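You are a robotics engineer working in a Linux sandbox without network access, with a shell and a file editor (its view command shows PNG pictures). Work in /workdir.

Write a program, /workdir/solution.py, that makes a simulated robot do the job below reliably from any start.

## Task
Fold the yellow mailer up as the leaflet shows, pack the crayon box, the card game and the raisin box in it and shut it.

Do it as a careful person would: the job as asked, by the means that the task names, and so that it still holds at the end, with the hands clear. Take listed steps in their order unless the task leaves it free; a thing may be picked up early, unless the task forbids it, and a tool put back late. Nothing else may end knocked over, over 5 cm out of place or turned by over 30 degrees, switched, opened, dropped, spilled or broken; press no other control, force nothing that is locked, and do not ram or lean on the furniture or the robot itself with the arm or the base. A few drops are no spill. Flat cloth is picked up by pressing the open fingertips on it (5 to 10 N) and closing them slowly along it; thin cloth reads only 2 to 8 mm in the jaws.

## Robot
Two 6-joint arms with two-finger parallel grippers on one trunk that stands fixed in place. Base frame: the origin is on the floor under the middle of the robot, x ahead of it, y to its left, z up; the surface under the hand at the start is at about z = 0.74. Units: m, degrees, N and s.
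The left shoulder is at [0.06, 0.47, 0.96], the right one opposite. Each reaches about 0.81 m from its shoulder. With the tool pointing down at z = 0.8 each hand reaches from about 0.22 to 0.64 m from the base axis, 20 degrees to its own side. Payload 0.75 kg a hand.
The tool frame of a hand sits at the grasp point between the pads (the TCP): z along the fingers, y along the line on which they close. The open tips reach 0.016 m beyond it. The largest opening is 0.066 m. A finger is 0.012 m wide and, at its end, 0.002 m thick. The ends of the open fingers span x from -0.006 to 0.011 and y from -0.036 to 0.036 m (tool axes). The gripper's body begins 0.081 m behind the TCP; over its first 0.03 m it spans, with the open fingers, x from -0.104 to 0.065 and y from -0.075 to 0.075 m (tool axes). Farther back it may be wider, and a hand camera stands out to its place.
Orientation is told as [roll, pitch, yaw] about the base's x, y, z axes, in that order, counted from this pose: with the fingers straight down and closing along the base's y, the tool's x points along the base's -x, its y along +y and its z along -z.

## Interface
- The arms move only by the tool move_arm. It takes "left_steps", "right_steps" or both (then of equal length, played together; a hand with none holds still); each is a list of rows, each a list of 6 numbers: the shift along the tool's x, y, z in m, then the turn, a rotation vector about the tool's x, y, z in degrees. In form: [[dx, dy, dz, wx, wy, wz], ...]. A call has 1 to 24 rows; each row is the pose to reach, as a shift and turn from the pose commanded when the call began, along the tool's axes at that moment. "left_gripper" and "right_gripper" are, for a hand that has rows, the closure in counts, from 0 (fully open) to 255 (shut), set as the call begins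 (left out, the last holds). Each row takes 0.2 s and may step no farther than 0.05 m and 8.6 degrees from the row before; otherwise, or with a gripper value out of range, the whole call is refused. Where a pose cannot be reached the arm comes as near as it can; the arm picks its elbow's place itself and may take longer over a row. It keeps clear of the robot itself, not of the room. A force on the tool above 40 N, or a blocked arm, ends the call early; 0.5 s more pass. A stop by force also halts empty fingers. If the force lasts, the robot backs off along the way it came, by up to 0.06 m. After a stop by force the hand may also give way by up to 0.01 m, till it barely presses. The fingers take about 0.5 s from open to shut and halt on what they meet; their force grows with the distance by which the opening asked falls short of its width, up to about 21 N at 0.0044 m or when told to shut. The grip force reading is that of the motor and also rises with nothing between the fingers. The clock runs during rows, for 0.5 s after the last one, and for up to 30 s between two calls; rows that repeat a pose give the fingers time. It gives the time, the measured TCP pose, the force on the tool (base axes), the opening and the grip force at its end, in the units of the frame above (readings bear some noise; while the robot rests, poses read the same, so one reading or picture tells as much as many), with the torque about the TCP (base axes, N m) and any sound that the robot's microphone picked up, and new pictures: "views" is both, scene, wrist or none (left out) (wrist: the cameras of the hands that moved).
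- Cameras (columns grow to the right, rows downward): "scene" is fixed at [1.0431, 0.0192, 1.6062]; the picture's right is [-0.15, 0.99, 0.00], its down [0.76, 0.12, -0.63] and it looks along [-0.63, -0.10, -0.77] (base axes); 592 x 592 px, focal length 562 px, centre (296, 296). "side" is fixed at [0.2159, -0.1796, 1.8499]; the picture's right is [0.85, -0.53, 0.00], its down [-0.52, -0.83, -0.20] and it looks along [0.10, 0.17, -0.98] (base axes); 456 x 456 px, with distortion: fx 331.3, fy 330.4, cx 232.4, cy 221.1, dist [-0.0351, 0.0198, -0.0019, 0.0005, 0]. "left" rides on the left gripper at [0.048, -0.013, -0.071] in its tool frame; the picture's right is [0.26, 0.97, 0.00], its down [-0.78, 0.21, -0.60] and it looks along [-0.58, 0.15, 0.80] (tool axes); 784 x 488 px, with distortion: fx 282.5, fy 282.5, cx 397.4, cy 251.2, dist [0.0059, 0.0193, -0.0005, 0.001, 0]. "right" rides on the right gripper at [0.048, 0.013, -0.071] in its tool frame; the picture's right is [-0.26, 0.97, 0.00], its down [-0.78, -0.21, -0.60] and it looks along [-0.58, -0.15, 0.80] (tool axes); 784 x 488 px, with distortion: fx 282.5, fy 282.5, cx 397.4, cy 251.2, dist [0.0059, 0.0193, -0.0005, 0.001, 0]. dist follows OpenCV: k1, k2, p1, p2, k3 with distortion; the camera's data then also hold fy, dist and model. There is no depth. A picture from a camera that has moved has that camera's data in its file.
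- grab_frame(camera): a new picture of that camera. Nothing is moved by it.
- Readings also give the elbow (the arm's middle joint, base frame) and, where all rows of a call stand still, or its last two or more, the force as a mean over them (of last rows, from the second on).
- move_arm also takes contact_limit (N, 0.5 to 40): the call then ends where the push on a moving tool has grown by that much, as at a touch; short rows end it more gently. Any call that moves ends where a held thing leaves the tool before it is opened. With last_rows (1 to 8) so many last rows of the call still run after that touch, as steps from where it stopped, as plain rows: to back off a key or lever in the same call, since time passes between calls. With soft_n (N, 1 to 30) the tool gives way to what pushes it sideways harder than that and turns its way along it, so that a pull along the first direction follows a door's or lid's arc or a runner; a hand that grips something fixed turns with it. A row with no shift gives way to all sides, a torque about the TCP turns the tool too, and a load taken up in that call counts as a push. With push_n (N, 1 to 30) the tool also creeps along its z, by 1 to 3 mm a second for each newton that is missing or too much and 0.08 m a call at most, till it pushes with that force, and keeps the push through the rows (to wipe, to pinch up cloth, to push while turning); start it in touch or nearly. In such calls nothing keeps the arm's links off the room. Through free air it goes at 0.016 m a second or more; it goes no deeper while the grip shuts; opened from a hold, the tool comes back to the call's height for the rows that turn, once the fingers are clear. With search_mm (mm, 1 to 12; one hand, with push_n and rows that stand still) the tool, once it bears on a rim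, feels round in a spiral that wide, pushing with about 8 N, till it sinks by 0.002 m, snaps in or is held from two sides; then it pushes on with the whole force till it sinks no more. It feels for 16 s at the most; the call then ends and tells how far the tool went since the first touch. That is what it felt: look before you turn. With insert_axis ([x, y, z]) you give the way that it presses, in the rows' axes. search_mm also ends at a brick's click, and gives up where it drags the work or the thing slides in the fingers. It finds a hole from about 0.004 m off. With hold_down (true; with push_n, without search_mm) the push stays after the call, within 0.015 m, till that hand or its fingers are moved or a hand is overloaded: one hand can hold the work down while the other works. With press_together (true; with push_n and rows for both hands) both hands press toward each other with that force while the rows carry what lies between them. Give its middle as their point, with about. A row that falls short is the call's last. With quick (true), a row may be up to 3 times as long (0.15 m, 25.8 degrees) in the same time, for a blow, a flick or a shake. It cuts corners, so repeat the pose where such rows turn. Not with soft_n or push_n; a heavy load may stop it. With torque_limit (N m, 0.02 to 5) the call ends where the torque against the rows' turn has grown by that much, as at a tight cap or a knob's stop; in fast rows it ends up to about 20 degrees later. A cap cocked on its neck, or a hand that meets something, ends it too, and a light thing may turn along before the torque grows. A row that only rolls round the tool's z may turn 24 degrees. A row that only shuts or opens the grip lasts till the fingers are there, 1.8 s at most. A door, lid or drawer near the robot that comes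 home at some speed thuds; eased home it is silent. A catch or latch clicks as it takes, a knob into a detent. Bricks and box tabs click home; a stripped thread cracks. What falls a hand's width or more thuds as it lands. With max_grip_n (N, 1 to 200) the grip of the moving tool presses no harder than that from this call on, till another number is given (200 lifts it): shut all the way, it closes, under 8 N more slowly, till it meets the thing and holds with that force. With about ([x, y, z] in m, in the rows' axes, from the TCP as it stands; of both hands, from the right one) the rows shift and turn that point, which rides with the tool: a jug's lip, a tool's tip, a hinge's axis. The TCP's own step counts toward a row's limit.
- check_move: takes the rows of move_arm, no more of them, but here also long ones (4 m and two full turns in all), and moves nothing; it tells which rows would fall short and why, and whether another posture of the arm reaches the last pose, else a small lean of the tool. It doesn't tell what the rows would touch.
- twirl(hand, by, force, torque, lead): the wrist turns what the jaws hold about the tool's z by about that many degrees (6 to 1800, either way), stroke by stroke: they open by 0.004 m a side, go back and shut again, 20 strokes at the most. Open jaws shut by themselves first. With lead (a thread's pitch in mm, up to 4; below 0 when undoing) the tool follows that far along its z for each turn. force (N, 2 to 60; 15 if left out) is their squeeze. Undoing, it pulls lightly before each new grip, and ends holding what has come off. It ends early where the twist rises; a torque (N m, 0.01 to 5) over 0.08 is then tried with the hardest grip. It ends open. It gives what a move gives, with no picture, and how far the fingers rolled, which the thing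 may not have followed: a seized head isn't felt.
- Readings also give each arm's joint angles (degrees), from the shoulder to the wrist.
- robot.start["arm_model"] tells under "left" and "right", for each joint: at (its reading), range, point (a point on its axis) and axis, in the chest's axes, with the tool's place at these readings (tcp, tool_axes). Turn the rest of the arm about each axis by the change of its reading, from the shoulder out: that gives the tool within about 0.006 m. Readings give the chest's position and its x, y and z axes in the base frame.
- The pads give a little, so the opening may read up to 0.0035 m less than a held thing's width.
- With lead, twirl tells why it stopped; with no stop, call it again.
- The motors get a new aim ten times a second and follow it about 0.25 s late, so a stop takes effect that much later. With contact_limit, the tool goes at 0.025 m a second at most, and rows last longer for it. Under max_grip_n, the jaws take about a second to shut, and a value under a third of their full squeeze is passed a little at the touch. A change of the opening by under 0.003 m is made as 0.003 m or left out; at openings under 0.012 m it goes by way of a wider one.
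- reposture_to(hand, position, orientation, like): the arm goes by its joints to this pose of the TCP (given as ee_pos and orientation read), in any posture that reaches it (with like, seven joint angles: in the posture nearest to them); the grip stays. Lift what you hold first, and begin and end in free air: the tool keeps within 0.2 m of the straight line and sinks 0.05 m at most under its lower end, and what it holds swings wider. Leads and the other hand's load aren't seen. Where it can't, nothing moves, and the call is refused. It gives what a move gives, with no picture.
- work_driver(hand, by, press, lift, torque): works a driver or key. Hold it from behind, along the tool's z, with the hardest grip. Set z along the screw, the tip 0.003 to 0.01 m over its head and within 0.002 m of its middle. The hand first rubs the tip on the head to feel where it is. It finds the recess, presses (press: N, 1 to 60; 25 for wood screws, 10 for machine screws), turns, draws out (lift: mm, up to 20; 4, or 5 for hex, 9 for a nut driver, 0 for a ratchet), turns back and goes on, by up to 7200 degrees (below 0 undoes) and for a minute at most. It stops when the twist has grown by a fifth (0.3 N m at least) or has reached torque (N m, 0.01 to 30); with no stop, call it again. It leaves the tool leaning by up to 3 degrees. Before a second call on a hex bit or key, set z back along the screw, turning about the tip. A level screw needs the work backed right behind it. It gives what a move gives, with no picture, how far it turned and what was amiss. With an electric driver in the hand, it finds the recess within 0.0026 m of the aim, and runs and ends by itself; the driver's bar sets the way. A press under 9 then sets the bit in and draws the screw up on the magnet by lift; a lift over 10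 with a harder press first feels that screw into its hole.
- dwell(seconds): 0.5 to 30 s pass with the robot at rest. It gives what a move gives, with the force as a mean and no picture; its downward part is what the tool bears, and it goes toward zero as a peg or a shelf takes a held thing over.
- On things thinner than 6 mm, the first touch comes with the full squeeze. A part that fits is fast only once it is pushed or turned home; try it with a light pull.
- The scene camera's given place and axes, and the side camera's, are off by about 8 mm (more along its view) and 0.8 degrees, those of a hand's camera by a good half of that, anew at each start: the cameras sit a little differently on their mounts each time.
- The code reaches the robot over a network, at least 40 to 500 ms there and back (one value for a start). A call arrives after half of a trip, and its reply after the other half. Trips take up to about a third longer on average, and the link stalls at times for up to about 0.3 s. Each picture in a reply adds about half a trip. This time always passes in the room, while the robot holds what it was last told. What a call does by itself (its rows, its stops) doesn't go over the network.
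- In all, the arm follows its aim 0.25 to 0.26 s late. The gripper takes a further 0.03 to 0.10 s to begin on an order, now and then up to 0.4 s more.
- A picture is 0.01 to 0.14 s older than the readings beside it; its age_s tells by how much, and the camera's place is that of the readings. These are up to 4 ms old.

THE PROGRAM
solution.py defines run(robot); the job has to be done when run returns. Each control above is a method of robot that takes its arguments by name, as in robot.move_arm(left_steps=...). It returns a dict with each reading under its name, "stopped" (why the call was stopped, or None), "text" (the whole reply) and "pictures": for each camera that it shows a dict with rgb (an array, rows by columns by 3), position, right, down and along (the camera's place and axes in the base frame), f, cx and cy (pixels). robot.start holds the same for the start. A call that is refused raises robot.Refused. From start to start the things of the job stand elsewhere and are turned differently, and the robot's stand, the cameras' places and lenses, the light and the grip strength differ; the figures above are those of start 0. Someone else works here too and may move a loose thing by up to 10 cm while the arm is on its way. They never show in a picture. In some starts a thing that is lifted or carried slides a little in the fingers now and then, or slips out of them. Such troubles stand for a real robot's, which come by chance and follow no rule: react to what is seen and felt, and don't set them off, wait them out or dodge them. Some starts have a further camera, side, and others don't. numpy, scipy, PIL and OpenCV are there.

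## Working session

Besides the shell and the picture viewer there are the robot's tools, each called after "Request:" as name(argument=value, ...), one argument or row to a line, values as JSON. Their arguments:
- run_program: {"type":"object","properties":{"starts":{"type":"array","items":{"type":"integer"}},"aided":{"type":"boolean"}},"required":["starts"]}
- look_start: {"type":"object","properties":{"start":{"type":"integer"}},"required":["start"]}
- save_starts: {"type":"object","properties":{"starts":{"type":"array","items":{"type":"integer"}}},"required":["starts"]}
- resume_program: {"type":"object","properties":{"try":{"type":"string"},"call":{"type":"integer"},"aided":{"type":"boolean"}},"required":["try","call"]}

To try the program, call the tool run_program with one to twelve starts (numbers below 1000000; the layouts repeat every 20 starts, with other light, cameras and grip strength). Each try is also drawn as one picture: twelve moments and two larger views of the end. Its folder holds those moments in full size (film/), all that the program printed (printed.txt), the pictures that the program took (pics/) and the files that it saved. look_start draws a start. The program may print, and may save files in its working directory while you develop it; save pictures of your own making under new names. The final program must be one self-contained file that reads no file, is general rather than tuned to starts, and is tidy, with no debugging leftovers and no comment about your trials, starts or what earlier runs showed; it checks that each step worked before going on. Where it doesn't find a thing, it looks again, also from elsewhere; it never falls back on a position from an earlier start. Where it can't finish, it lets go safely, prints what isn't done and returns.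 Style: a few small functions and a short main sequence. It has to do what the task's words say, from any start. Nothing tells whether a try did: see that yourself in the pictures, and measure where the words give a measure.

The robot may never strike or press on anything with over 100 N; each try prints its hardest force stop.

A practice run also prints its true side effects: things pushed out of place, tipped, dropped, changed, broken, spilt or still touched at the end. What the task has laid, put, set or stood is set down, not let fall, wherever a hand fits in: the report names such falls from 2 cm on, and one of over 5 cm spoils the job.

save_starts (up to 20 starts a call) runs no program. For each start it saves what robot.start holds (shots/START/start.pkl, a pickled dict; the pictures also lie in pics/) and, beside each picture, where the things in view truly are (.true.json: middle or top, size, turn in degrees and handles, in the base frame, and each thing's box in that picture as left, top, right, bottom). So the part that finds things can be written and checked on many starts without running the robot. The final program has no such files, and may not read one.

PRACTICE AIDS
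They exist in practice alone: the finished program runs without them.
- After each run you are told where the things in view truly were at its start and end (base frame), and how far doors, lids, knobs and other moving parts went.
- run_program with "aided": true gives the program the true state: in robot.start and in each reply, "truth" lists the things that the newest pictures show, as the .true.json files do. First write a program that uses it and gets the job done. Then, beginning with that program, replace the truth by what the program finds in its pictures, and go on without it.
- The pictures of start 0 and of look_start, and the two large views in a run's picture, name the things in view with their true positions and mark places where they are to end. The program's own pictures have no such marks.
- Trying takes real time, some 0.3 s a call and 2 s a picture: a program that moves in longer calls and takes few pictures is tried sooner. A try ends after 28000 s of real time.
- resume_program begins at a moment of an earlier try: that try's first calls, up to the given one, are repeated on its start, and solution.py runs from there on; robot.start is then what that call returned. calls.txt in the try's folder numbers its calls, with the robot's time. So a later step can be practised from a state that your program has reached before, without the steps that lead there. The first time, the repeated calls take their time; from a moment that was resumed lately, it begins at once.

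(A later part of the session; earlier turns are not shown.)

```bash
cd /workdir && cat src/p4_job.py && cat src/p1_arm.py
```

```text
# ---------------------------------------------------------------- the robot at the table

# Posts to look from: x, y, z, heading, lean and roll.
LOOKOUT = (0.28, -0.24, 1.0, 90, 40, -15)
SURVEY = [LOOKOUT, (0.42, -0.14, 0.84, 110, 40, 0), (0.30, -0.14, 0.84, 30, 10, -100),
          (0.42, -0.17, 0.85, 120, 45, 90), (0.30, -0.15, 0.84, 85, 30, 90),
          (0.29, -0.15, 0.87, 10, 20, -20), (0.36, -0.14, 0.84, 60, 5, 130),
          (0.33, -0.2, 0.92, 80, 25, 75), LOOKOUT]
SEARCH = [(0.38, -0.38, 1.0, 0, 0, 0), (0.40, -0.24, 1.0, 0, 0, 0), (0.36, -0.30, 1.0, 90, 0, 180),
          (0.48, -0.42, 0.95, 0, 15, 0)]


class Hand:
    """One hand at work on the mailer."""

    def __init__(self, job, name):
        self.job, self.arms, self.name = job, job.arms, name
        self.mirror = np.array([-SIDE[name], 1, 1])
        self.bearing = 0

    @property
    def other(self):
        return self.job.hands[OTHER[self.name]]

    def at(self):
        return self.arms.at(self.name)

    def goal(self):
        return self.arms.goal(self.name)

    def opening(self):
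        return self.arms.opening(self.name)

    def folds(self, **angles):
        return {crease_of(self.name, crease): angle for crease, angle in angles.items()}

    def angle(self, crease):
        return self.job.box[crease_of(self.name, crease)]

    def panel(self, on='base', **angles):
        frames = panel_frames({**self.job.box, **self.folds(**angles)})[0]
        return frames[crease_of(self.name, on)] @ pose([0, 0, -HALF_CARD])

    def local(self, point):
        return apply(inv(self.panel()), point) * self.mirror * 1e3

    def spot(self, p, on, **angles):
        """Where a point of the flat blank comes to when its panel is folded."""
        return self.local(apply(self.panel(on, **angles), self.mirror * p / 1e3))

    def tip(self, p, lean=0, tilt=0, turn=0, finger=0, head=0, on='base', **angles):
        """The pose with a fingertip at p on a panel; lean is to the side and tilt to the front."""
        m = self.mirror[0]
        R = rot('z', head) @ rot('x', tilt) @ rot('y', lean) @ rot('z', turn) @ ACROSS
        T = pose(self.mirror * p / 1e3, np.diag(self.mirror) @ R @ np.diag([1, m, 1]))
        return self.panel(on, **angles) @ T @ pose(-FINGERTIP - [0, m * finger / 1e3, 0])

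    def hold_on(self, on):
        """Gives the pose that the hand comes to if it follows the panel which it has pinched."""
        grip = inv(self.panel(on)) @ self.at()
        return lambda **angles: self.panel(on, **angles) @ grip

    def post(self, x, y, z, heading, lean, roll):
        m = self.mirror[0]
        return pose([x, m * y, z], aim(m * heading, lean, m * roll))

    def move(self, way, push=(0, 0, 0), grip=None, **options):
        """Moves with this push, which the other hand answers if it holds the mailer."""
        force = self.panel()[:3, :3] @ (self.mirror * push)
        ways, pushes, other = {self.name: way}, {self.name: force}, self.other
        if other.bearing and not options.get('free'):
            ways[other.name], pushes[other.name] = other.goal(), (*-force[:2], -other.bearing)
        return self.arms.move(ways, None if grip is None else {self.name: grip}, pushes, **options)

    def press_on(self, way, *push_and_grip, **options):
        """A move in which the card may come between the fingers and leave them again."""
        for _ in range(3):
            with suppress(Slip):
                return self.move(way, *push_and_grip, **options)

    def fly(self, way, grip=None, **options):
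        return self.arms.fly({self.name: way}, grip=None if grip is None else {self.name: grip},
                             **options)

    def jaws(self, opening, **options):
        self.arms.jaws(self.name, opening, **options)

    def gate(self, T):
        """A pose beside the mailer from which T is reached straight, where the wrist can turn."""
        (x, y, z), side = T[:3, 3], SIDE[self.name]
        out = max(0, min(0.19 + side * self.job.box['y'], 0.22) - side * y)
        back = np.clip(x - 0.25, 0, 0.8 * out)
        return pose([-back, side * out, max(0, TABLE + 0.125 - z)]) @ T

    def approach(self, T, grip):
        self.fly(self.gate(T), grip, max_grip_n=200)
        self.move(T, free=True)

    def pinch(self, what):
        self.jaws(0)
        if not 0.8 < self.opening() < 4.5:
            raise Mishap(f'the fingers missed {what}')

    def release(self):
        self.bearing = 0
        self.jaws(30)
        self.move(self.at() @ pose([0, 0, -0.05]))

    def bear(self, force):
        self.move(self.at(), (0, 0, -force))
        self.bearing = force

    def withdraw(self):
        """Lets go and draws the hand out of the mailer's way."""
        self.bearing, T = 0, self.at()
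        rise = max(0, TABLE + 0.125 - T[2, 3])
        out = T @ pose([0, 0, -rise / 2])
        up = raised(out, rise + T[2, 3] - out[2, 3])
        if np.allclose(self.gate(up), T, atol=0.005) or T[2, 3] > TABLE + 0.22:
            return
        if 0.8 < self.opening() < 12:
            self.move(T, grip=self.opening() + 26, rest=2)
        self.move([T, out, up, self.gate(up)], step=20)


class Job:
    """The robot, and what it knows of the things on the table."""

    def __init__(self, robot):
        self.arms = Arms(robot)
        self.hands = {name: Hand(self, name) for name in HANDS}
        self.fixed = [camera for camera in robot.start['pictures'] if camera not in HANDS]
        self.errors = {camera: np.zeros(12 if camera in HANDS else 6)
                       for camera in (*HANDS, *self.fixed)}
        self.box, self.leaflet, self.views = None, None, []
        self.site = np.array([0.30, 0, -90])  # where the blank is worked on: x, y and yaw
        self.cartons, self.packed, self.locked = {}, {}, {}

    @property
    def floor(self):
        return self.box['z'] - HALF_CARD

    @property
    def place(self):
        return np.array([self.box['x'], self.box['y'], self.box['yaw']])

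    @place.setter
    def place(self, place):
        self.box.update(zip(('x', 'y', 'yaw'), place))

    def views_in(self, reply):
        return [View(camera, picture, self.arms.joints(camera) if camera in HANDS else None,
                     self.errors) for camera, picture in reply['pictures'].items()]

    def views_from(self, post):
        ways = {name: hand.post(*post) for name, hand in self.hands.items() if not hand.bearing}
        return self.views_in(self.arms.fly(ways, views='wrist'))

    def fixed_views(self):
        return [view for camera in self.fixed
                for view in self.views_in(self.arms.call('grab_frame', camera=camera))]

    def survey(self):
        """Learns the errors of the arms and cameras by looking at the flat blank from all sides."""
        for _ in range(3):
            views = [view for post in SURVEY for view in self.views_from(post)]
            first, last = find_blank(views[:2]), find_blank(views[-2:])
            if not (first and last) or np.hypot(first['x'] - last['x'], first['y'] - last['y']) < 0.012:
                break
        self.views = views + self.fixed_views()
        box = find_blank(self.views)
        if box is None:
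            raise Failure('the mailer is nowhere to be seen')
        self.box = fit_outline(self.views, box, dict(x=20, y=20, z=2, yaw=5), self.errors,
                               list(self.errors), (30, 20, 12, 8, 5, 3, 3))
        for hand, arm in self.arms.arm.items():
            arm.offset = self.errors[hand][6:]
        self.leaflet = find_leaflet(self.views)

    def look(self, expected=()):
        """Finds the mailer again and measures the creases that are expected to have changed."""
        self.views = self.views_from(LOOKOUT) + self.fixed_views()
        loose = [crease for crease in CREASES if crease not in self.locked]
        box = match_silhouette(self.views, {**self.box, **self.locked},
                               {crease: expected[crease] for crease in expected if crease in loose})
        spread = {crease: 10 if crease in expected else 3 for crease in loose
                  if crease in expected or abs(box[crease]) > 5}
        self.box = fit_outline(self.views, box, dict(spread, x=10, y=10, yaw=4), self.errors)

    def withdraw(self, but=None):
        for hand in sorted(self.hands.values(), key=lambda hand: hand.bearing) * 2:
            if hand is not but:
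                with suppress(Mishap):
                    hand.withdraw()

    def attempt(self, what, action, done, expected=(), tries=4, keeper=None):
        """Does a step, looks at the outcome and repeats the step until it has worked.

        The keeper is a hand that keeps its hold from one try to the next.
        """
        for _ in range(tries):
            if done():
                return
            try:
                action()
            except Mishap as mishap:
                print(f'{what}: {mishap}')
            holding = keeper and keeper.bearing and keeper.opening() > 0.8 and not done()
            self.withdraw(keeper if holding else None)
            self.look(expected)
        if not done():
            raise Failure(f'{what} did not work')


"""Folds the yellow mailer, packs the three cartons in it and shuts it.

Places on the mailer are told in mm in the frame of its base: u to the right, v toward the lid,
z up from the table. Moves are told for the right hand and are mirrored for the left one.
"""
from collections import namedtuple
from contextlib import suppress
from itertools import product

import cv2
import numpy as np
from scipy.ndimage import map_coordinates
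from scipy.optimize import least_squares
from scipy.spatial.transform import Rotation

HANDS = ('left', 'right')
SIDE = {'left': 1.0, 'right': -1.0}
OTHER = {'left': 'right', 'right': 'left'}


class Mishap(Exception):
    """A move went wrong; the step can be tried again."""


class Slip(Mishap):
    """What the fingers held has left them."""


class Failure(Exception):
    """The job cannot go on."""


# ---------------------------------------------------------------- geometry

DOWN = np.diag([-1.0, 1.0, -1.0])
ACROSS = np.array([[0, 1, 0], [1, 0, 0], [0, 0, -1.0]])


def unit(angle):
    return np.array([np.cos(np.radians(angle)), np.sin(np.radians(angle))])


def wrap(angle, period=360):
    return (angle + period / 2) % period - period / 2


def rot(axis, angle):
    c, s = unit(angle)
    return np.array({'x': [[1, 0, 0], [0, c, -s], [0, s, c]],
                     'y': [[c, 0, s], [0, 1, 0], [-s, 0, c]],
                     'z': [[c, -s, 0], [s, c, 0], [0, 0, 1]]}[axis])


def to_rotvec(R):
    return Rotation.from_matrix(R).as_rotvec(degrees=True)


def from_rotvec(w):
    return Rotation.from_rotvec(w, degrees=True).as_matrix()


def pose(p, R=np.eye(3)):
    T = np.eye(4)
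    T[:3, :3], T[:3, 3] = R, p
    return T


def inv(T):
    return pose(-T[:3, :3].T @ T[:3, 3], T[:3, :3].T)


def apply(T, points):
    return np.asarray(points, float) @ T[:3, :3].T + T[:3, 3]


def raised(T, dz):
    return pose([0, 0, dz]) @ T


def between(A, B, t):
    D = inv(A) @ B
    return A @ pose(t * D[:3, 3], from_rotvec(t * to_rotvec(D[:3, :3])))


def steps_needed(A, B, step, turn):
    D = inv(A) @ B
    size = max(np.linalg.norm(D[:3, 3]) / step, np.linalg.norm(to_rotvec(D[:3, :3])) / turn)
    return max(1, int(np.ceil(size - 1e-6)))


def aim(heading, lean, roll):
    """A tool leaning so that its tip leads toward heading; at roll 0 its camera is underneath."""
    return rot('z', heading) @ rot('y', -lean) @ DOWN @ rot('z', roll)


# ---------------------------------------------------------------- the arms

FINGERTIP = np.array([0.004, 0, 0.016])
WRIST_TO_TCP = 0.1997
TOOL = np.array([[0, 0, 1.0], [0, 1, 0], [-1, 0, 0]])
LIMITS = np.array([[-175, -104, 2, -175, -105, -175], [175, 70, 178, 175, 126, 175]])
PLAY = np.array([0.12, 0.83, 0.45, 0.33, 0.28, 0.35])  # degrees lost to friction
SAG = np.array([0, 0.24, -0.22, 1.3, 0.6, 9.0])  # degrees per N m of the arm's weight
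STIFFNESS = np.array([50, 265, 227, 10, 37, 10.0])  # N m per radian


def shoulder(hand):
    return np.array([0.06, 0.47 * SIDE[hand], 0.96])


def chain(hand, q):
    """The tool's pose at these joint angles, a point on each joint's axis, and the axes."""
    waist = rot('z', q[0])
    upper = waist @ rot('y', q[1])
    fore = upper @ rot('y', q[2] - 90)
    rolled = fore @ rot('x', q[3])
    bent = rolled @ rot('y', q[4])
    base = shoulder(hand)
    elbow = base + upper @ [0.06, 0, 0.3]
    wrist = elbow + fore @ [0.3, 0, 0]
    tool = pose(wrist + bent[:, 0] * WRIST_TO_TCP, bent @ rot('x', q[5]) @ TOOL)
    axes = [waist[:, 2], waist[:, 1], waist[:, 1], fore[:, 0], rolled[:, 1], bent[:, 0]]
    return tool, np.array([base, base, elbow, wrist, wrist, wrist]), np.array(axes)


def fk(hand, q):
    return chain(hand, q)[0]


def ik(hand, T, near=None):
    """Joint angles for a tool pose, with the wrist posture nearest to near; None if too far."""
    d = T[:3, 3] - T[:3, 2] * WRIST_TO_TCP - shoulder(hand)
    far, upper, fore = np.linalg.norm(d), np.hypot(0.06, 0.3), 0.3
    if far > upper + fore - 1e-4:
        return None
    lift = np.arccos(d[2] / far) - np.arccos((upper**2 + far**2 - fore**2) / (2 * upper * far))
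    bend = np.arccos((far**2 - upper**2 - fore**2) / (2 * upper * fore))
    crook = np.arctan2(0.06, 0.3)
    arm = np.degrees([np.arctan2(d[1], d[0]), lift - crook, bend + crook])
    M = (rot('z', arm[0]) @ rot('y', arm[1] + arm[2] - 90)).T @ T[:3, :3] @ TOOL.T
    wrist = np.degrees([np.arctan2(M[1, 0], -M[2, 0]), np.arccos(np.clip(M[0, 0], -1, 1)),
                        np.arctan2(M[0, 1], M[0, 2])])
    if near is not None:
        changes = [wrap(w - near[3:]) for w in (wrist, wrist * [1, -1, 1] + [180, 0, 180])]
        wrist = near[3:] + min(changes, key=lambda change: np.abs(change).sum())
    return np.r_[arm, wrist]


def within_limits(q, margin):
    return q is not None and np.all((q > LIMITS[0] + margin) & (q < LIMITS[1] - margin))


def deflection(hand, q, force):
    """How far the joints sag under the arm's weight, and how far they give to push with force."""
    tool, points, axes = chain(hand, q)
    body = points[3] + tool[:3, 2] * 0.08
    weights = [(points[1:3].mean(0), 7.8, 2), (points[2:4].mean(0), 5.9, 4), (body, 8.8, 6),
               (body - tool[:3, 0] * 0.06, 1.5, 6)]

    def torque(at, load):
        return (np.cross(at - points, load) * axes).sum(1)

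    sag = SAG * sum(torque(at, [0, 0, -w]) * (np.arange(6) < joints) for at, w, joints in weights)
    return sag, np.degrees(torque(apply(tool, [0, 0, 0.016]), force) / STIFFNESS)


class Arm:
    """What is known of one soft arm: its command, and how its joints miss what they are told."""

    def __init__(self, hand):
        self.hand = hand
        self.command = self.target = None
        self.offset = np.zeros(6)  # true minus read joint angles
        self.bias = np.array([0, -0.75, 1.3, -0.3 * SIDE[hand], -0.1, 0.3 * SIDE[hand]])
        self.direction = np.zeros(6)
        self.push = np.zeros(3)

    def true_pose(self, q):
        return fk(self.hand, q + self.offset)

    def solve(self, T, near=None):
        q = ik(self.hand, T, None if near is None else near + self.offset)
        if q is None or not within_limits(q - self.offset, 2):
            raise Mishap(f'the {self.hand} hand cannot reach its place')
        return q - self.offset

    def leg(self, q, T, count, by_joints):
        """Joint angles on the way from q to the pose T."""
        parts, start, path = np.arange(1, count + 1) / count, self.true_pose(q), [q]
        if by_joints:
            return list(q + (self.solve(T) - q) * parts[:, None])
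        for t in parts:
            path.append(self.solve(between(start, T, t), path[-1]))
        if np.abs(np.diff(path, axis=0)).max() > 60:
            raise Mishap(f'the {self.hand} wrist would flip over')
        return path[1:]

    def commands(self, path, push):
        """The commands that make the arm follow a path and push with this force."""
        direction, out = self.direction, []
        for i, (before, q) in enumerate(zip(path, path[1:])):
            sag, give = deflection(self.hand, q, push if i else (push + self.push) / 2)
            drive = q - before + np.where(np.abs(q - before) < 0.02, give, 0)
            direction = np.clip(direction + drive / 0.08, -1, 1)
            out.append(fk(self.hand, q - self.bias - sag + PLAY * direction + give))
        self.direction, self.push, self.target = direction, push, path[-1]
        return out


class Arms:
    """Moves both arms to true poses."""

    def __init__(self, robot):
        self.robot, self.reading, self.clicks = robot, dict(robot.start), 0
        self.arm, self.unsure = {hand: Arm(hand) for hand in HANDS}, set()
        self.forget_commands()

    def call(self, name, **arguments):
        try:
            reply = getattr(self.robot, name)(**arguments)
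        except self.robot.Refused as refusal:
            self.forget_commands()
            raise Mishap(f'{name} was refused: {refusal}') from refusal
        self.reading.update(reply)
        self.clicks += str(reply.get('heard')).count('click')
        return reply

    def wait(self, seconds):
        if seconds:
            self.call('dwell', seconds=seconds)

    def read_pose(self, hand):
        turn = Rotation.from_euler('xyz', self.reading[f'{hand}_orientation'], degrees=True)
        return pose(self.reading[f'{hand}_ee_pos'], turn.as_matrix() @ DOWN)

    def joints(self, hand):
        s = -SIDE[hand]
        coarse = np.delete(self.reading[f'{hand}_joint angles'], 2) * [s, 1, 1, s, 1, s]
        fine = ik(hand, self.read_pose(hand), coarse)
        return coarse if fine is None or np.abs(fine - coarse).max() > 1.5 else fine

    def at(self, hand):
        return self.arm[hand].true_pose(self.joints(hand))

    def goal(self, hand):
        return self.arm[hand].true_pose(self.arm[hand].target)

    def opening(self, hand):
        return self.reading[f'{hand}_width'] * 1e3

    def forget_commands(self, hands=HANDS):
        """After a stop the robot's commands are only about known."""
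        self.unsure.update(hands)
        for hand in hands:
            arm = self.arm[hand]
            arm.command = arm.commands([self.joints(hand)] * 3, np.zeros(3))[-1]

    def renew_command(self, hand):
        """In free air, gives an arm an absolute command, so that it is known exactly again."""
        T = self.arm[hand].command
        angles = Rotation.from_matrix(T[:3, :3] @ DOWN).as_euler('xyz', degrees=True)
        self.call('reposture_to', hand=hand, position=T[:3, 3].tolist(),
                  orientation=angles.tolist(), like=list(self.reading[f'{hand}_joint angles']))
        self.unsure.discard(hand)

    def plan(self, ways, step, turn, by_joints):
        """Joint paths of equal length through each hand's poses."""
        ways = {hand: way if isinstance(way, list) else [way] for hand, way in ways.items()}
        paths = {hand: [self.arm[hand].target] for hand in ways}
        for i in range(max(map(len, ways.values()))):
            legs = [(self.arm[hand], paths[hand], way[min(i, len(way) - 1)])
                    for hand, way in ways.items()]
            counts = [steps_needed(arm.true_pose(path[-1]), T, step, turn) for arm, path, T in legs]
            if by_joints:
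                counts += [int(np.abs(arm.solve(T) - path[-1]).max() / turn) + 1
                           for arm, path, T in legs]
            for arm, path, T in legs:
                path += arm.leg(path[-1], T, max(counts), by_joints)
        return paths

    def play(self, commands, grip, views, options):
        """Sends commanded poses as rows, in as many calls as that takes."""
        rows = [{hand: self.arm[hand].command for hand in commands}]
        for poses in zip(*commands.values()):
            last, to = rows[-1], dict(zip(commands, poses))
            count = max(steps_needed(last[hand], to[hand], 0.049, 8.5) for hand in to)
            rows += [{hand: between(last[hand], to[hand], (i + 1) / count) for hand in to}
                     for i in range(count)]
        for first in range(1, len(rows), 24):
            arguments = dict(options)
            for hand in commands:
                shifts = [inv(rows[first - 1][hand]) @ row[hand] for row in rows[first:first + 24]]
                arguments[f'{hand}_steps'] = [np.r_[D[:3, 3], to_rotvec(D[:3, :3])].tolist()
                                              for D in shifts]
                self.arm[hand].command = rows[first + len(shifts) - 1][hand]
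                if first == 1 and hand in grip:
                    arguments[f'{hand}_gripper'] = max(0, round(255 * (1 - grip[hand] / 66)))
            if views and first + 24 >= len(rows):
                arguments['views'] = views
            reply = self.call('move_arm', **arguments)
            why = reply['stopped'] or ''
            if 'left the tool' in why:
                self.forget_commands([hand for hand in commands if f'{OTHER[hand]} hand' not in why])
                raise Slip(why)
            if why or 'short' in reply['text']:
                self.forget_commands()
                raise Mishap(why or 'a move fell short')
        return reply

    def move(self, ways, grip=None, push=None, step=30, turn=5.5, rest=1, by_joints=False,
             free=False, views=None, **options):
        """Takes hands through poses, step mm and turn degrees a row, and stays for rest rows.

        grip is the opening in mm and push the force on the work. Moves through free air
        teach the arms' bias.
        """
        paths = self.plan(ways, step / 1e3, turn, by_joints)
        commands = {hand: self.arm[hand].commands(path + path[-1:] * rest,
                                                  np.array((push or {}).get(hand, (0, 0, 0.0))))
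                    for hand, path in paths.items()}
        reply = self.play(commands, grip or {}, views, options)
        for hand in paths if free else ():
            arm = self.arm[hand]
            miss = np.clip(self.joints(hand) - arm.target, -1, 1)
            arm.bias = arm.bias + 0.6 * miss * (np.abs(arm.direction) > 0.99)
        return reply

    def fly(self, ways, **options):
        for hand in sorted(self.unsure & set(ways)):
            with suppress(Mishap):
                self.renew_command(hand)
        return self.move(ways, by_joints=True, free=True, step=45, turn=8, **options)

    def jaws(self, hand, opening, rest=2, **options):
        self.play({hand: [self.arm[hand].command] * (1 + rest)}, {hand: opening}, None, options)
```

```bash
cd /workdir && cat src/p2_model.py src/shim.py src/e.py src/lg src/tr src/q.py src/tips.py src/ed.py; ls; ls tries 2>/dev/null | tail -20
```

```text
# ---------------------------------------------------------------- the mailer's shape

TABLE = 0.74
HALF_CARD = 0.0015
Panel = namedtuple('Panel', 'parent hinge outward outline')


def both_halves(half):
    return half + [(-u, v) for u, v in half[::-1]]


def blank_panels():
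    """The panels of the flat blank; each has the name of the crease that it turns on."""
    panels = {
        'base': Panel(None, (0, 0), (0, 1), both_halves([(98.3, -56.5), (98.3, 56.5)])),
        'front': Panel('base', (0, -56.5), (0, -1), both_halves(
            [(4, -111.5), (9, -115), (11, -121), (94.8, -121), (94.8, -56.5)])),
        'back': Panel('base', (0, 56.5), (0, 1), both_halves([(94.8, 56.5), (94.8, 121.7)])),
        'lid': Panel('back', (0, 121.7), (0, 1), both_halves([(88, 121.7), (88, 231)])),
        'tuck': Panel('lid', (0, 231), (0, 1), both_halves(
            [(82, 231), (82, 266), (80.5, 275), (76, 283.5), (68, 288), (60, 289.4)]))}
    ear = [(94.8, 59), (143, 59), (147, 63), (147, 103), (122, 117.5), (94.8, 119)]
    wing = [(87, 125), (96.5, 126.2), (109.5, 132), (123, 144), (142.5, 170), (142.5, 204.2),
            (87, 224.3)]
    for hand in HANDS:
        s = -SIDE[hand]
        for name, parent, outline in (
                ('front_ear', 'front', [(u, -v) for u, v in ear]),
                ('back_ear', 'back', ear),
                ('wing', 'lid', wing),
                ('outer', 'base', [(98.3, -57.5), (163.4, -57.5), (163.4, 57.5), (98.3, 57.5)]),
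                ('top', f'{hand} outer', [(163.4, -53.5), (170, -53.5), (170, 53.5), (163.4, 53.5)]),
                ('inner', f'{hand} top', [(170, -53.5), (232.8, -50.5), (232.8, 50.5), (170, 53.5)])):
            panels[f'{hand} {name}'] = Panel(parent, (s * outline[0][0], 0), (s, 0),
                                             [(s * u, v) for u, v in outline])
    return panels


PANELS = blank_panels()
CREASES = list(PANELS)[1:]
CORNERS = {name: np.pad(panel.outline, ((0, 0), (0, 1))) / 1e3 for name, panel in PANELS.items()}


def crease_of(hand, name):
    return name if name in PANELS else f'{hand} {name}'


def rides_on(panel, crease):
    return panel is not None and (panel == crease or rides_on(PANELS[panel].parent, crease))


def blank_maps():
    """Points along the outlines (panel, place, outward way), and which panel covers each mm."""
    rows, cover = [], np.full((600, 600), -1, 'i2')
    for i, corners in enumerate(CORNERS.values()):
        outline = np.round(corners[:, :2] * 1e3 + 300).astype('i4')
        cv2.fillPoly(cover, [outline], i)
        up = [0, 0, np.sign(cv2.contourArea(outline, True))]
        for start, side in zip(corners, np.roll(corners, -1, 0) - corners):
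            length = np.linalg.norm(side)
            rows += [np.r_[i, start + side * s / length, np.cross(side, up) / length]
                     for s in np.arange(0.003, length - 0.002, 0.004)]
    rows = np.array(rows)
    return rows[:, 0].astype(int), rows[:, 1:4], rows[:, 4:], cover


EDGE_PANEL, EDGE_POINT, EDGE_OUTWARD, COVER = blank_maps()
CARRIES = {crease: np.array([rides_on(panel, crease) for panel in PANELS]) for crease in CREASES}


def panel_at(points):
    """The number of the panel at these places (m) of the flat blank, or -1."""
    index = np.clip(np.round(points[..., :2] * 1e3 + 300), 0, 599).astype(int)
    return COVER[index[..., 1], index[..., 0]]


def flat_blank(x, y, yaw):
    """A state of the mailer: where its base lies, and the angle of each crease."""
    return dict(dict.fromkeys(CREASES, 0.0), x=x, y=y, z=TABLE + HALF_CARD, yaw=yaw)


def panel_frames(box):
    """The pose of each panel's middle plane, and each crease's axis with a point on it."""
    frames, hinges = {'base': pose([box['x'], box['y'], box['z']], rot('z', box['yaw']))}, {}
    for name in CREASES:
        parent, hinge, outward, _ = PANELS[name]
        axis, point = np.array([outward[1], -outward[0], 0.0]), np.r_[hinge, 0] / 1e3
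        turn = from_rotvec(axis * box[name])
        frames[name] = frames[parent] @ pose(point - turn @ point, turn)
        hinges[name] = frames[parent][:3, :3] @ axis, apply(frames[parent], point)
    return frames, hinges



# ---- debugging shim
import pickle,sys,copy,time,traceback
class D: n=0; truth={}; job=None; states={}; looks=[]; pend=[]; part=0; size=0; log=None; trace=None
NAMES={'front':'front wall','back':'back wall','lid':'lid','tuck':'tuck flap'}
for _h in HANDS: NAMES.update({_h+' '+a:_h+' '+b for a,b in (('front_ear','front ear'),('back_ear','back ear'),('wing','lid wing'),('outer','outer wall'),('top','wall top'),('inner','inner wall'))})
def tbox(T):
    out={n:T[k]['now'] for n,k in NAMES.items() if k in T}
    if 'yellow mailer' in T: m=T['yellow mailer']; out.update(x=m['centre'][0],y=m['centre'][1],yaw=m['yaw'],tilt=m['tilt'])
    return out
def who():
    f=sys._getframe(2); n=[]
    while f: n.append((f.f_code.co_name,f.f_lineno-f.f_code.co_firstlineno)); f=f.f_back
    return '<'.join(['%s:%d'%x for x in n if x[0][0] not in '_<' and x[0] not in('move','fly','play','jaws','attempt','crease','wait','views_from','fixed_views')][:2])
def say(*a):
    for f in (D.log,D.trace): print(D.n,*a,file=f,flush=True)
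def _call(s,name,_f=Arms.call,**k):
    try: r=_f(s,name,**k)
    except Mishap as m: say('REFUSED',m); raise
    D.n+=1; old=tbox(D.truth); oi={n:D.truth.get(n) for n in CARTONS}
    D.truth.update({x['name'].replace('yellow mailer ',''):x for x in r.get('truth') or []}); t=tbox(D.truth)
    for c,p in (r.get('pictures') or {}).items():
        jpg=cv2.imencode('.jpg',p['rgb'],[cv2.IMWRITE_JPEG_QUALITY,93,cv2.IMWRITE_JPEG_SAMPLING_FACTOR,cv2.IMWRITE_JPEG_SAMPLING_FACTOR_444])[1]; D.size+=len(jpg)
        with open('pictures%d.pkl'%(D.size//3e7),'ab') as f: pickle.dump(dict(n=D.n,cam=c,pic=dict(p,rgb=jpg),q=s.joints(c) if c in HANDS else None,truth=t,items={n:D.truth.get(n) for n in CARTONS}),f)
    ch=' '.join('%s=%.0f'%(abbr(n),t[n]) for n in CREASES if n in t and round(t[n])!=round(old.get(n,0)))
    if any(t.get(n)!=old.get(n) for n in('x','y','yaw','tilt')): ch+=' @%.0f,%.0f,%.0f,t%s'%(t['x']*1e3,t['y']*1e3,t['yaw'],t['tilt'])
    for n,o in oi.items():
        i=D.truth.get(n)
        if i and (not o or (i['centre'],i['yaw'])!=(o['centre'],o['yaw'])): ch+=' %s%s,%s,t%s'%(n[:4],[round(x*1e3) for x in i['centre']],i['yaw'],i['tilt'])
    if name!='grab_frame' or ch:
        lag=''
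        for h in HANDS:
            if D.job and D.job.box and (h+'_steps' in k or k.get('hand')==h):
                H=D.job.hands[h]; lag+=' %s%s'%(h[0],(H.local(H.at()[:3,3])-H.local(H.goal()[:3,3])).round().astype(int).tolist())+('w%.1f'%H.opening() if h+'_gripper' in k else '')
        print(D.n,who(),lag.replace(', ',','),'|',ch,r.get('heard') or '',file=D.trace,flush=True)
    if r.get('stopped') or 'short' in r['text']: say('STOP',who(),r.get('stopped'),[l[:200] for l in r['text'].split('\n') if 'short' in l])
    return r
Arms.call=_call
def keep(j,**extra):
    D.states[D.n]=copy.deepcopy(dict(job={k:v for k,v in vars(j).items() if k not in('arms','hands','views')},arm={h:vars(a) for h,a in j.arms.arm.items()},
        arms=dict(clicks=j.arms.clicks,unsure=j.arms.unsure),bearing={h:x.bearing for h,x in j.hands.items()},truth=D.truth,
        reading={k:v for k,v in j.arms.reading.items() if k not in('pictures','text','arm_model','truth')},**extra))
    D.states[D.n]['job']['leaflet']=np.packbits(j.leaflet)
def compare(j,keys):
    t=tbox(D.truth); b=j.box
    return ' '.join('%s=%.0f(%.0f)'%(abbr(n),b[n],t.get(n,np.nan)) for n in CREASES if n in keys or abs(b[n]-t.get(n,b[n]))>8 or n in('front','back') and b[n]>5)+' @%.0f,%.0f,%.1f (%.0f,%.0f,%.0f)'%(b['x']*1e3,b['y']*1e3,b['yaw'],t.get('x',0)*1e3,t.get('y',0)*1e3,t.get('yaw',0))
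def _look(j,expected=(),_f=Job.look,**k):
    before=dict(j.box); _f(j,expected,**k); say('  look',compare(j,expected or {})); keep(j,before=before,expected=expected)
Job.look=_look
def _survey(j,_f=Job.survey):
    _f(j); say('survey',compare(j,()),'z%.1f'%(j.floor*1e3),{h[0]:j.errors[h][6:].round(1).tolist() for h in HANDS}); keep(j)
    print('bias',{h:a.bias.round(2) for h,a in j.arms.arm.items()},file=D.trace)
Job.survey=_survey
def _attempt(j,what,action,done,*a,_f=Job.attempt,**k):
    def _act():
        say(what,'t=%.0f'%j.arms.reading['time_s'])
        try: action()
        except Mishap as m: say('  MISHAP',m,[x.name for x in traceback.extract_tb(sys.exc_info()[2])][2:6]); raise
    try: return _f(j,what,_act,done,*a,**k)
    except (Failure,Mishap) as e: say('FAILURE',e); raise
Job.attempt=_attempt
def _hmove(h,*a,_f=Hand.move,**k):
    r=_f(h,*a,**k); keep(h.job); return r
Hand.move=_hmove
def restore(j,s):
    vars(j).update(s['job']); j.leaflet=np.unpackbits(j.leaflet)[:CELLS[...,0].size].reshape(CELLS.shape[:2])>0; vars(j.arms).update(s['arms']); D.truth=s['truth']
    for h in HANDS: vars(j.arms.arm[h]).update(s['arm'][h]); j.hands[h].bearing=s['bearing'][h]
def _init(j,robot,_f=Job.__init__):
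    S=[(pickle.load(open('/workdir/runs/%s/states.pkl'%r.replace('_','_start'),'rb'))[n],n) for r,n in RESUME]
    s,n=min(S,key=lambda s:abs(s[0]['reading']['time_s']-robot.start['time_s']),default=(None,0))
    if s: robot.start={**s['reading'],'pictures':{},**robot.start}
    _f(j,robot); D.job=j
    if s: restore(j,s); D.n=n
Job.__init__=_init
RESUME=[]; steps=None
def run(robot,_f=run):
    D.log,D.trace=open('log.txt','w'),open('trace.txt','w'); t0=time.time()
    try: steps(Job(robot)) if steps else _f(robot)
    except (Failure,Mishap) as e: say('FAILURE',e); print('FAILURE',e)
    finally:
        say('end t=%.0f real=%.0f cpu=%.0f'%(D.job.arms.reading['time_s'],time.time()-t0,time.process_time())); pickle.dump(D.states,open('states.pkl','wb'))
RESUME=[('076_0',392),('076_12',475),('076_13',462),('076_5',405)]
def steps(job):
    left,right=job.hands.values(); job.locked={}
    for hand in (right, left):
        square_up(job)
        job.attempt(f'creasing the {hand.name} wall', lambda: crease_top(hand),
                    lambda: hand.angle('top') + hand.angle('inner') >= 50,
                    hand.folds(outer=15, top=62, inner=10),tries=2)
    for hand in (right, left):
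        square_up(job)
        job.attempt(f'locking the {hand.name} wall', lambda: roll_side(hand),
                    lambda: f'{hand.name} top' in job.locked,
                    hand.folds(back=88, outer=50, top=60, inner=50),tries=1)
    pack_all(job); close_up(job)
#!/bin/bash
for r in "$@"; do echo "== $r"; awk -v a=${FROM:-0} '$1>=a' /workdir/runs/${r/_/_start}/log.txt | sed -E 's/ \{.*//; s/ t=[0-9]+$//; s/^[0-9]+ +look/ ->/; s/(folding|the) //g; s/@[^ ]+ //' | tr '\n' '~' | sed 's/~ ->/ ->/g' | tr '~' '\n' | cut -c1-200; done
#!/bin/bash
# tr run a b : compact trace
awk -v a=$2 -v b=$3 '$1>=a && $1<=b' /workdir/runs/${1/_/_start}/trace.txt | grep -v -E '^[0-9]+ (approach|withdraw|look):.*\| *$' | sed -E 's/<[a-z_]*:[0-9]*//; s/  +/ /g; s/,t0//; s/ \| *$//' | cut -c1-${4:-170}
# q.py run a b hand : joint lags and forces, plus clearances to the true card
from lib import *; from lib import _GL
exec(open('shim.py').read().split('def who')[0])
S=states(sys.argv[1].replace('_','_start'))
for n in sorted(S):
    if int(sys.argv[2])<=n<=int(sys.argv[3]):
        s=S[n]; r=s['reading']; t=tbox(s['truth']); b={**s['job']['box'],**{k:t[k] for k in t if k!='tilt'}}
        Q={h:np.delete(r[h+'_joint angles'],2)*[-SIDE[h],1,1,-SIDE[h],1,-SIDE[h]] for h in HANDS}
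        for h in HANDS:
            if h[0] not in sys.argv[4]: continue
            a=s['arm'][h]; q=Q[h]; T=fk(h,q+a['offset']); p,names=hand_parts(h,round(r[h+'_width']*1e3)); d,i=card_tree(tuple(b.items())).query(apply(T,p),distance_upper_bound=.008); near={}
            for k in np.argsort(-d):
                if d[k]<1: near[names[k]+'~'+abbr(list(PANELS)[_GL[i[k]]])]=round(d[k]*1e3)
            print(n,h[0],'q',q.round(),'q-cmd',q-ik(h,a['command'],q),'F',r[h+'_contact_force'],near)
# tips.py run a b hand : both fingertips in the TRUE box frame (mirrored), as read
from lib import *
exec(open('shim.py').read().split('def who')[0])
for run,a,b,h in zip(*[iter(sys.argv[1:])]*4):
  S=states(run.replace('_','_start')); h=dict(l='left',r='right')[h]; out=[]
  for n in sorted(S):
    if int(a)<=n<=int(b):
        s=S[n]; r=s['reading']; t=tbox(s['truth']); q=np.delete(r[h+'_joint angles'],2)*[-SIDE[h],1,1,-SIDE[h],1,-SIDE[h]]
        T=inv(pose([t['x']-.0035,t['y'],s['job']['box']['z']-.0015],rot('z',t['yaw'])))@fk(h,q+s['arm'][h]['offset']); w=r[h+'_width']/2*SIDE[h]
        out.append('%d:'%n+'/'.join(','.join('%.0f'%x for x in apply(T,FINGERTIP+[0,y,0])*[-SIDE[h],1,1]*1e3) for y in (w,-w)))
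  print(run,h,' '.join(out))
import re
def sub(f,a,b,n=1):
    f='/workdir/src/'+f; s=open(f).read(); assert s.count(a)>=1,('missing',a); assert n!=1 or s.count(a)==1,('many',a); open(f,'w').write(s.replace(a,b))
def fn(f,name,new):
    """replace a top-level function or a method"""
    f='/workdir/src/'+f; s=open(f).read(); m=re.search(r'^( *)def %s\(.*\n(?:(?:\1 .*)?\n)*'%name,s,re.M); assert m,name
    tail=m.group(0)[len(m.group(0).rstrip('\n')):]
    open(f,'w').write(s[:m.start()]+(new.strip('\n')+tail if new else '')+s[m.end():])
dev
pics
runs
shots
solution.py
src
start0
v
```

```bash
cd /workdir/src && for s in 0 1 3 5; do ./lg 084_$s | grep -E 'creasing|locking' | head -4; done; for s in 9 17 12 20; do ./lg 083_$s | grep -E 'creasing|locking' | head -5; done; cat mock.py
```

```text
351 creasing right wall -> front=90(87) back=41(42) RO=14(13) RT=62(64) RI=4(1) (404,-7,-89)
377 creasing left wall -> front=89(87) back=41(42) LO=13(12) LT=61(60) LI=9(10) (401,-8,-89)
403 locking right wall -> front=89(87) back=85(86) (402,-8,-88)
429 locking right wall
338 creasing right wall -> front=81(87) back=43(43) RO=11(12) RT=60(63) RI=15(11) (385,11,-90)
376 creasing left wall -> front=78(82) back=42(43) LO=11(12) LT=61(57) LI=16(18) (407,-7,-90)
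402 locking right wall -> front=78(82) back=86(86) (408,-8,-89)
428 locking right wall
353 creasing right wall -> front=90(88) back=43(43) RO=12(12) RT=63(60) RI=12(14) (383,8,-90)
391 creasing left wall -> front=86(84) back=43(43) LO=12(12) LT=65(60) LI=11(15) (405,-5,-90)
417 locking right wall -> front=86(84) back=86(86) (408,-6,-88)
443 locking right wall
314 creasing right wall -> front=80(87) back=43(43) RO=11(12) RT=61(64) RI=6(2) (389,5,-90)
340 creasing left wall -> front=80(87) back=43(43) LO=11(12) LT=56(60) LI=23(17) (385,4,-89)
366 locking right wall -> front=79(87) back=85(86) (387,4,-88)
392 locking right wall
424 creasing right wall -> front=83(81) back=41(42) RO=11(11) RT=65(61) RI=4(8) (391,2,-90)
450 creasing left wall -> front=82(81) back=42(42) LO=12(12) LT=64(61) LI=8(12) (388,1,-89)
476 locking right wall -> front=82(81) back=85(85) (391,1,-86) -> front=86(89) back=88(88) LFE=85(93) RO=90(90) RT=81(80) RI=99(99) (382,1,-88)
522 locking left wall -> front=88(89) back=89(89) LO=90(90) LT=81(80) LI=99(99) (406,-2,-93)
389 creasing right wall -> front=84(84) back=41(42) RFE=79(92) RO=11(12) RT=64(60) RI=7(11) (401,1,-89)
415 creasing left wall -> front=84(84) back=41(42) LO=12(12) LT=62(60) LI=12(15) RFE=79(92) (397,-2,-88)
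441 locking right wall -> front=85(84) back=87(87) RFE=79(92) (399,-4,-86) -> front=86(88) back=90(91) RO=90(90) RT=81(80) RI=99(99) (390,-3,-90)
474 locking left wall
496 locking left wall
355 creasing right wall -> front=82(82) back=44(44) RO=11(12) RT=59(60) RI=14(13) (382,7,-92)
393 creasing left wall -> front=81(82) back=43(43) LO=12(12) LT=64(57) LI=11(18) RFE=101(92) (406,-3,-89)
419 locking right wall -> front=83(82) back=86(86) RFE=101(92) (407,-3,-88)
466 locking left wall
499 locking left wall
459 creasing right wall -> front=81(80) back=41(42) LI=20(10) RFE=80(93) RO=12(12) RT=64(65) RI=5(6) (402,1,-88)
485 creasing left wall -> front=81(80) back=41(42) LO=13(12) LT=63(64) LI=9(8) RFE=79(93) (398,-2,-87)
511 locking right wall -> front=81(80) back=85(86) RFE=79(93) (401,-5,-86) -> front=81(88) back=87(88) RO=90(90) RT=81(80) RI=99(99) (397,-4,-88)
546 locking left wall
571 locking left wall
# offline run with an ideal robot: checks reach and the clearance of free moves
import sys,pickle,glob
for f in sorted(glob.glob('/workdir/src/p?_*.py')): exec(compile(open(f).read(),f,'exec'))
exec(open('/workdir/src/clear.py').read())
TR=pickle.load(open('/workdir/dev/truth.pkl','rb'))
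class Fake:
    class Refused(Exception): pass
    def __init__(s,n): s.start=pickle.load(open('/workdir/shots/%d/start.pkl'%n,'rb'))
Arms.joints=lambda s,h,_j=Arms.joints:_j(s,h) if s.arm[h].target is None else s.arm[h].target
N=[0,0]; W=dict(left=66,right=66); SEEN={}
def _call(s,name,**k):
    N[0]+=1; N[1]+=k.get('seconds',0); return dict(stopped=None,text='',pictures={})
Arms.call=_call
Arms.opening=lambda s,h:W[h]
def _jaws(s,h,o,**k):
    W[h]=o if k.get('max_grip_n')!=8 else 50
    
Arms.jaws=_jaws
def _pinch(s,what): W[s.name]=2
Hand.pinch=_pinch
check_hold=lambda *a:None
def who():
    f=sys._getframe(2); n=[]
    while f: n.append(f.f_code.co_name); f=f.f_back
    return '<'.join([x for x in n if x not in('move','fly','<lambda>','attempt','<listcomp>','crease')][:3])
def _move(s,ways,grip=None,push=None,step=30,turn=5.5,rest=1,by_joints=False,free=False,views=None,**o):
    paths=s.plan(ways,step/1e3,turn,by_joints); W.update(grip or {}); w=who(); s.clicks+=2*(o.get('max_grip_n')==4); N[0]+=1; N[1]+=.2*len(list(paths.values())[0])+.8
    for h,p in paths.items():
        m=np.minimum(np.array(p)-LIMITS[0],LIMITS[1]-np.array(p)).min(0)
        if m.min()<8: note(w,'%s.j%d'%(h[0],m.argmin()),m.min())
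        if not by_joints and np.abs(np.diff(p,axis=0)).max()>25: note(w,h[0]+'.jump',-np.abs(np.diff(p,axis=0)).max())
        if not by_joints and min(q[4] for q in p)<0: note(w,h[0]+'.neg',min(q[4] for q in p))
    for i in range(1,len(list(paths.values())[0])):
        P={h:fk(h,paths[h][i] if h in paths else s.arm[h].target) for h in HANDS}
        for k,d in gaps(P,W,JOB.box,[h for h in paths if not JOB.hands[h].bearing] if free or w.startswith('withdraw') else []).items():
            if d<(20 if k=='hands' else 8) and not(i<3 and w.startswith('withdraw')): note(w,k,d)
        if not free:
            for k,d in gaps(P,W,JOB.box,list(paths),('tip','fing')).items():
                if d<8: note(w,k,d)
    for h,p in paths.items(): s.arm[h].target=p[-1]
    return dict(pictures={})
def note(w,k,d): SEEN.setdefault(w,{}); SEEN[w][k]=min(SEEN[w].get(k,1e9),d)
Arms.move=_move; Arms.renew_command=lambda s,h:None
def _attempt(s,what,action,done,expected=None,tries=3,keeper=None):
    try: action()
    except Mishap as m: print('!!',what,m,sys.exc_info()[2].tb_next.tb_next and __import__('traceback').extract_tb(sys.exc_info()[2])[2:4])
    s.box.update(expected or {}); s.box.update(s.locked)
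    for h in sorted(s.hands.values(),key=lambda h:h.bearing):
        try: h.withdraw()
        except Mishap as m: print('!! withdraw',what,m)
    s.look(expected)
    if SEEN: print(what,'|',' | '.join(w.split('<fold_tray')[0]+': '+' '.join('%s=%.0f'%kv for kv in v.items()) for w,v in SEEN.items()))
    SEEN.clear()
Job.attempt=_attempt
def _look(s,e=None): s.box.update(e or {}); s.box.update(s.locked); s.views_from(LOOKOUT)
Job.look=_look
find_carton=lambda v,n,f:JOB.cartons.get(n)
def new(n=0,site=(.3,0,-90)):
    global JOB
    JOB=Job(Fake(n)); JOB.site=np.array(site,float); JOB.box=flat_blank(*site); JOB.leaflet=CELLS[...,0]>.65
    JOB.cartons={k:pose([x,y,TABLE],rot('z',20)) for k,(x,y) in zip(CARTONS,((.35,.38),(.3,-.38),(.45,-.38)))}; JOB.look(); SEEN.clear(); return JOB
if __name__=='__main__':
    j=new(0,eval(sys.argv[1]) if len(sys.argv)>1 else (.3,0,-90)); fold_tray(j); j.box['x']-=.02
    for n in CARTONS: j.attempt(n,lambda:pack(j,n),None); j.packed[n]=pose([j.box['x'],j.box['y']+(.033 if n[1]=='r' else -.033),TABLE]); j.cartons.pop(n)
    close_up(j); print(N)
```

```bash
cd /workdir/src && ./tr 084_1 338 402 150; ./tr 084_3 376 417 150 | grep front=
```

```text
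338 look front=82(87) back=43(44) LI=31(26) @384,9,-88.7 (390,8,-89)
338 creasing the right wall t=910
341 hold_down:3 l[1,-1,3]
342 bear:1 l[2,-1,0] | back=43 @388,10,-89 
345 crease_top:11 r[2,4,1]
346 crease_top:12 l[2,-1,0] r[-1,2,1]
347 crease_top:13 l[2,-1,0] r[-4,-2,-1] | RO=8 RT=6 RI=18 
348 crease_top:14 l[2,-1,0] r[-6,-1,3] | RO=23 RT=5 RI=15 
349 crease_top:15 l[2,-1,0] r[-6,-1,2]w2.3 | RO=42 RT=-4 RI=7 
350 pinch:1 r[-6,-1,2]w2.3
351 crease_top:18 l[2,-3,0] r[-3,-6,-4] | RO=26 RT=31 RI=10 @386,9,-90 
352 crease_top:18 l[2,-4,0] r[1,-7,-5] | RO=11 RT=62 RI=7 
353 crease_top:18 l[2,-4,0] r[1,-7,-4] | RO=3 RT=80 RI=18 
354 crease_top:18 l[2,-4,0] r[0,-5,0] | RO=-0 RT=92 RI=21 
355 crease_top:18 l[2,-4,0] r[0,-5,0] | RFE=93 RT=104 RI=24 
356 crease_top:19 | RFE=94 RT=108 RI=20 
357 crease_top:20 l[3,-4,0] r[0,-4,-2] | RFE=92 RO=12 RT=63 RI=7 
358 crease_top:21 r[0,-4,0]w20.1 | RI=11 
359 crease_top:22 l[3,-4,0] r[0,-5,0]
361 withdraw:10 l[-2,0,1] | @385,11,-90 
364 look front=81(87) back=43(43) RO=11(12) RT=60(63) RI=15(11) @380,12,-89.6 (385,11,-90)
364 squaring the tray t=988
367 take_front_wall:5 l[-1,1,5]
368 take_front_wall:6 l[-1,1,5]
369 pinch:1 l[-1,1,5]w2.3 | front=88 @387,11,-90 
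370 draw:5 l[-3,3,12] | front=82 LO=1 @410,-5,-91,t5 
371 leave_front_wall:2 l[-1,2,6]w30.4 | RO=11 @409,-5,-91 
372 leave_front_wall:3 l[1,3,3]
376 look front=78(82) back=42(43) @404,-4,-90.4 (409,-5,-91)
376 creasing the left wall t=1010
379 hold_down:3 r[-2,-1,2]
380 bear:1 r[1,-1,-1] | @409,-6,-91 
383 crease_top:11 l[-3,2,0]
384 crease_top:12 l[-1,2,1] r[1,-1,-1]
385 crease_top:13 l[-3,1,4] r[0,-1,-1] | LO=10 LT=5 LI=27 
386 crease_top:14 l[-6,1,6] r[1,-1,-1] | LO=25 
387 crease_top:15 l[-4,1,5]w2.3 r[1,-2,-1] | LO=44 LT=-7 LI=9 @409,-5,-90 
388 pinch:1 l[-4,0,5]w2.3
389 crease_top:18 l[-1,-5,-1] r[0,-3,0] | LO=29 LT=26 LI=13 @407,-4,-89 
390 crease_top:18 l[-2,-6,1] r[-1,-3,0] | LO=18 LT=58 LI=10 @406,-3,-89 
391 crease_top:18 l[2,-3,-2] r[0,-3,-1] | LO=5 LT=86 LI=11 @407,-4,-90 
392 crease_top:18 l[1,-1,0] r[1,-3,-1] | LO=-0 LT=94 LI=20 @408,-5,-90 
393 crease_top:18 l[2,0,0] r[1,-3,-1] | LFE=94 LT=102 LI=28 
394 crease_top:19 | LT=105 LI=25 
395 crease_top:20 l[1,0,1] r[1,-3,-1] | LFE=92 LO=14 LT=61 LI=8 
396 crease_top:21 l[2,0,2]w20.1 | LO=12 LI=19 
397 crease_top:22 l[2,-1,2] r[1,-3,-1] | LT=57 LI=18 
399 withdraw:10 r[-1,1,2] | @407,-7,-90 
402 look front=78(82) back=42(43) LO=11(12) LT=61(57) LI=16(18) @401,-6,-90.0 (407,-7,-90)
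402 locking the right wall t=1087
379 look front=90(88) back=43(43) RO=12(12) RT=63(60) RI=12(14) @379,7,-90.1 (383,8,-90)
385 draw:5 l[-3,2,7] | front=84 LO=1 @408,-3,-90,t3 
391 look front=87(84) back=43(43) @404,-4,-90.1 (408,-4,-90)
417 look front=86(84) back=43(43) LO=12(12) LT=65(60) LI=11(15) @401,-5,-89.6 (405,-5,-90)
```

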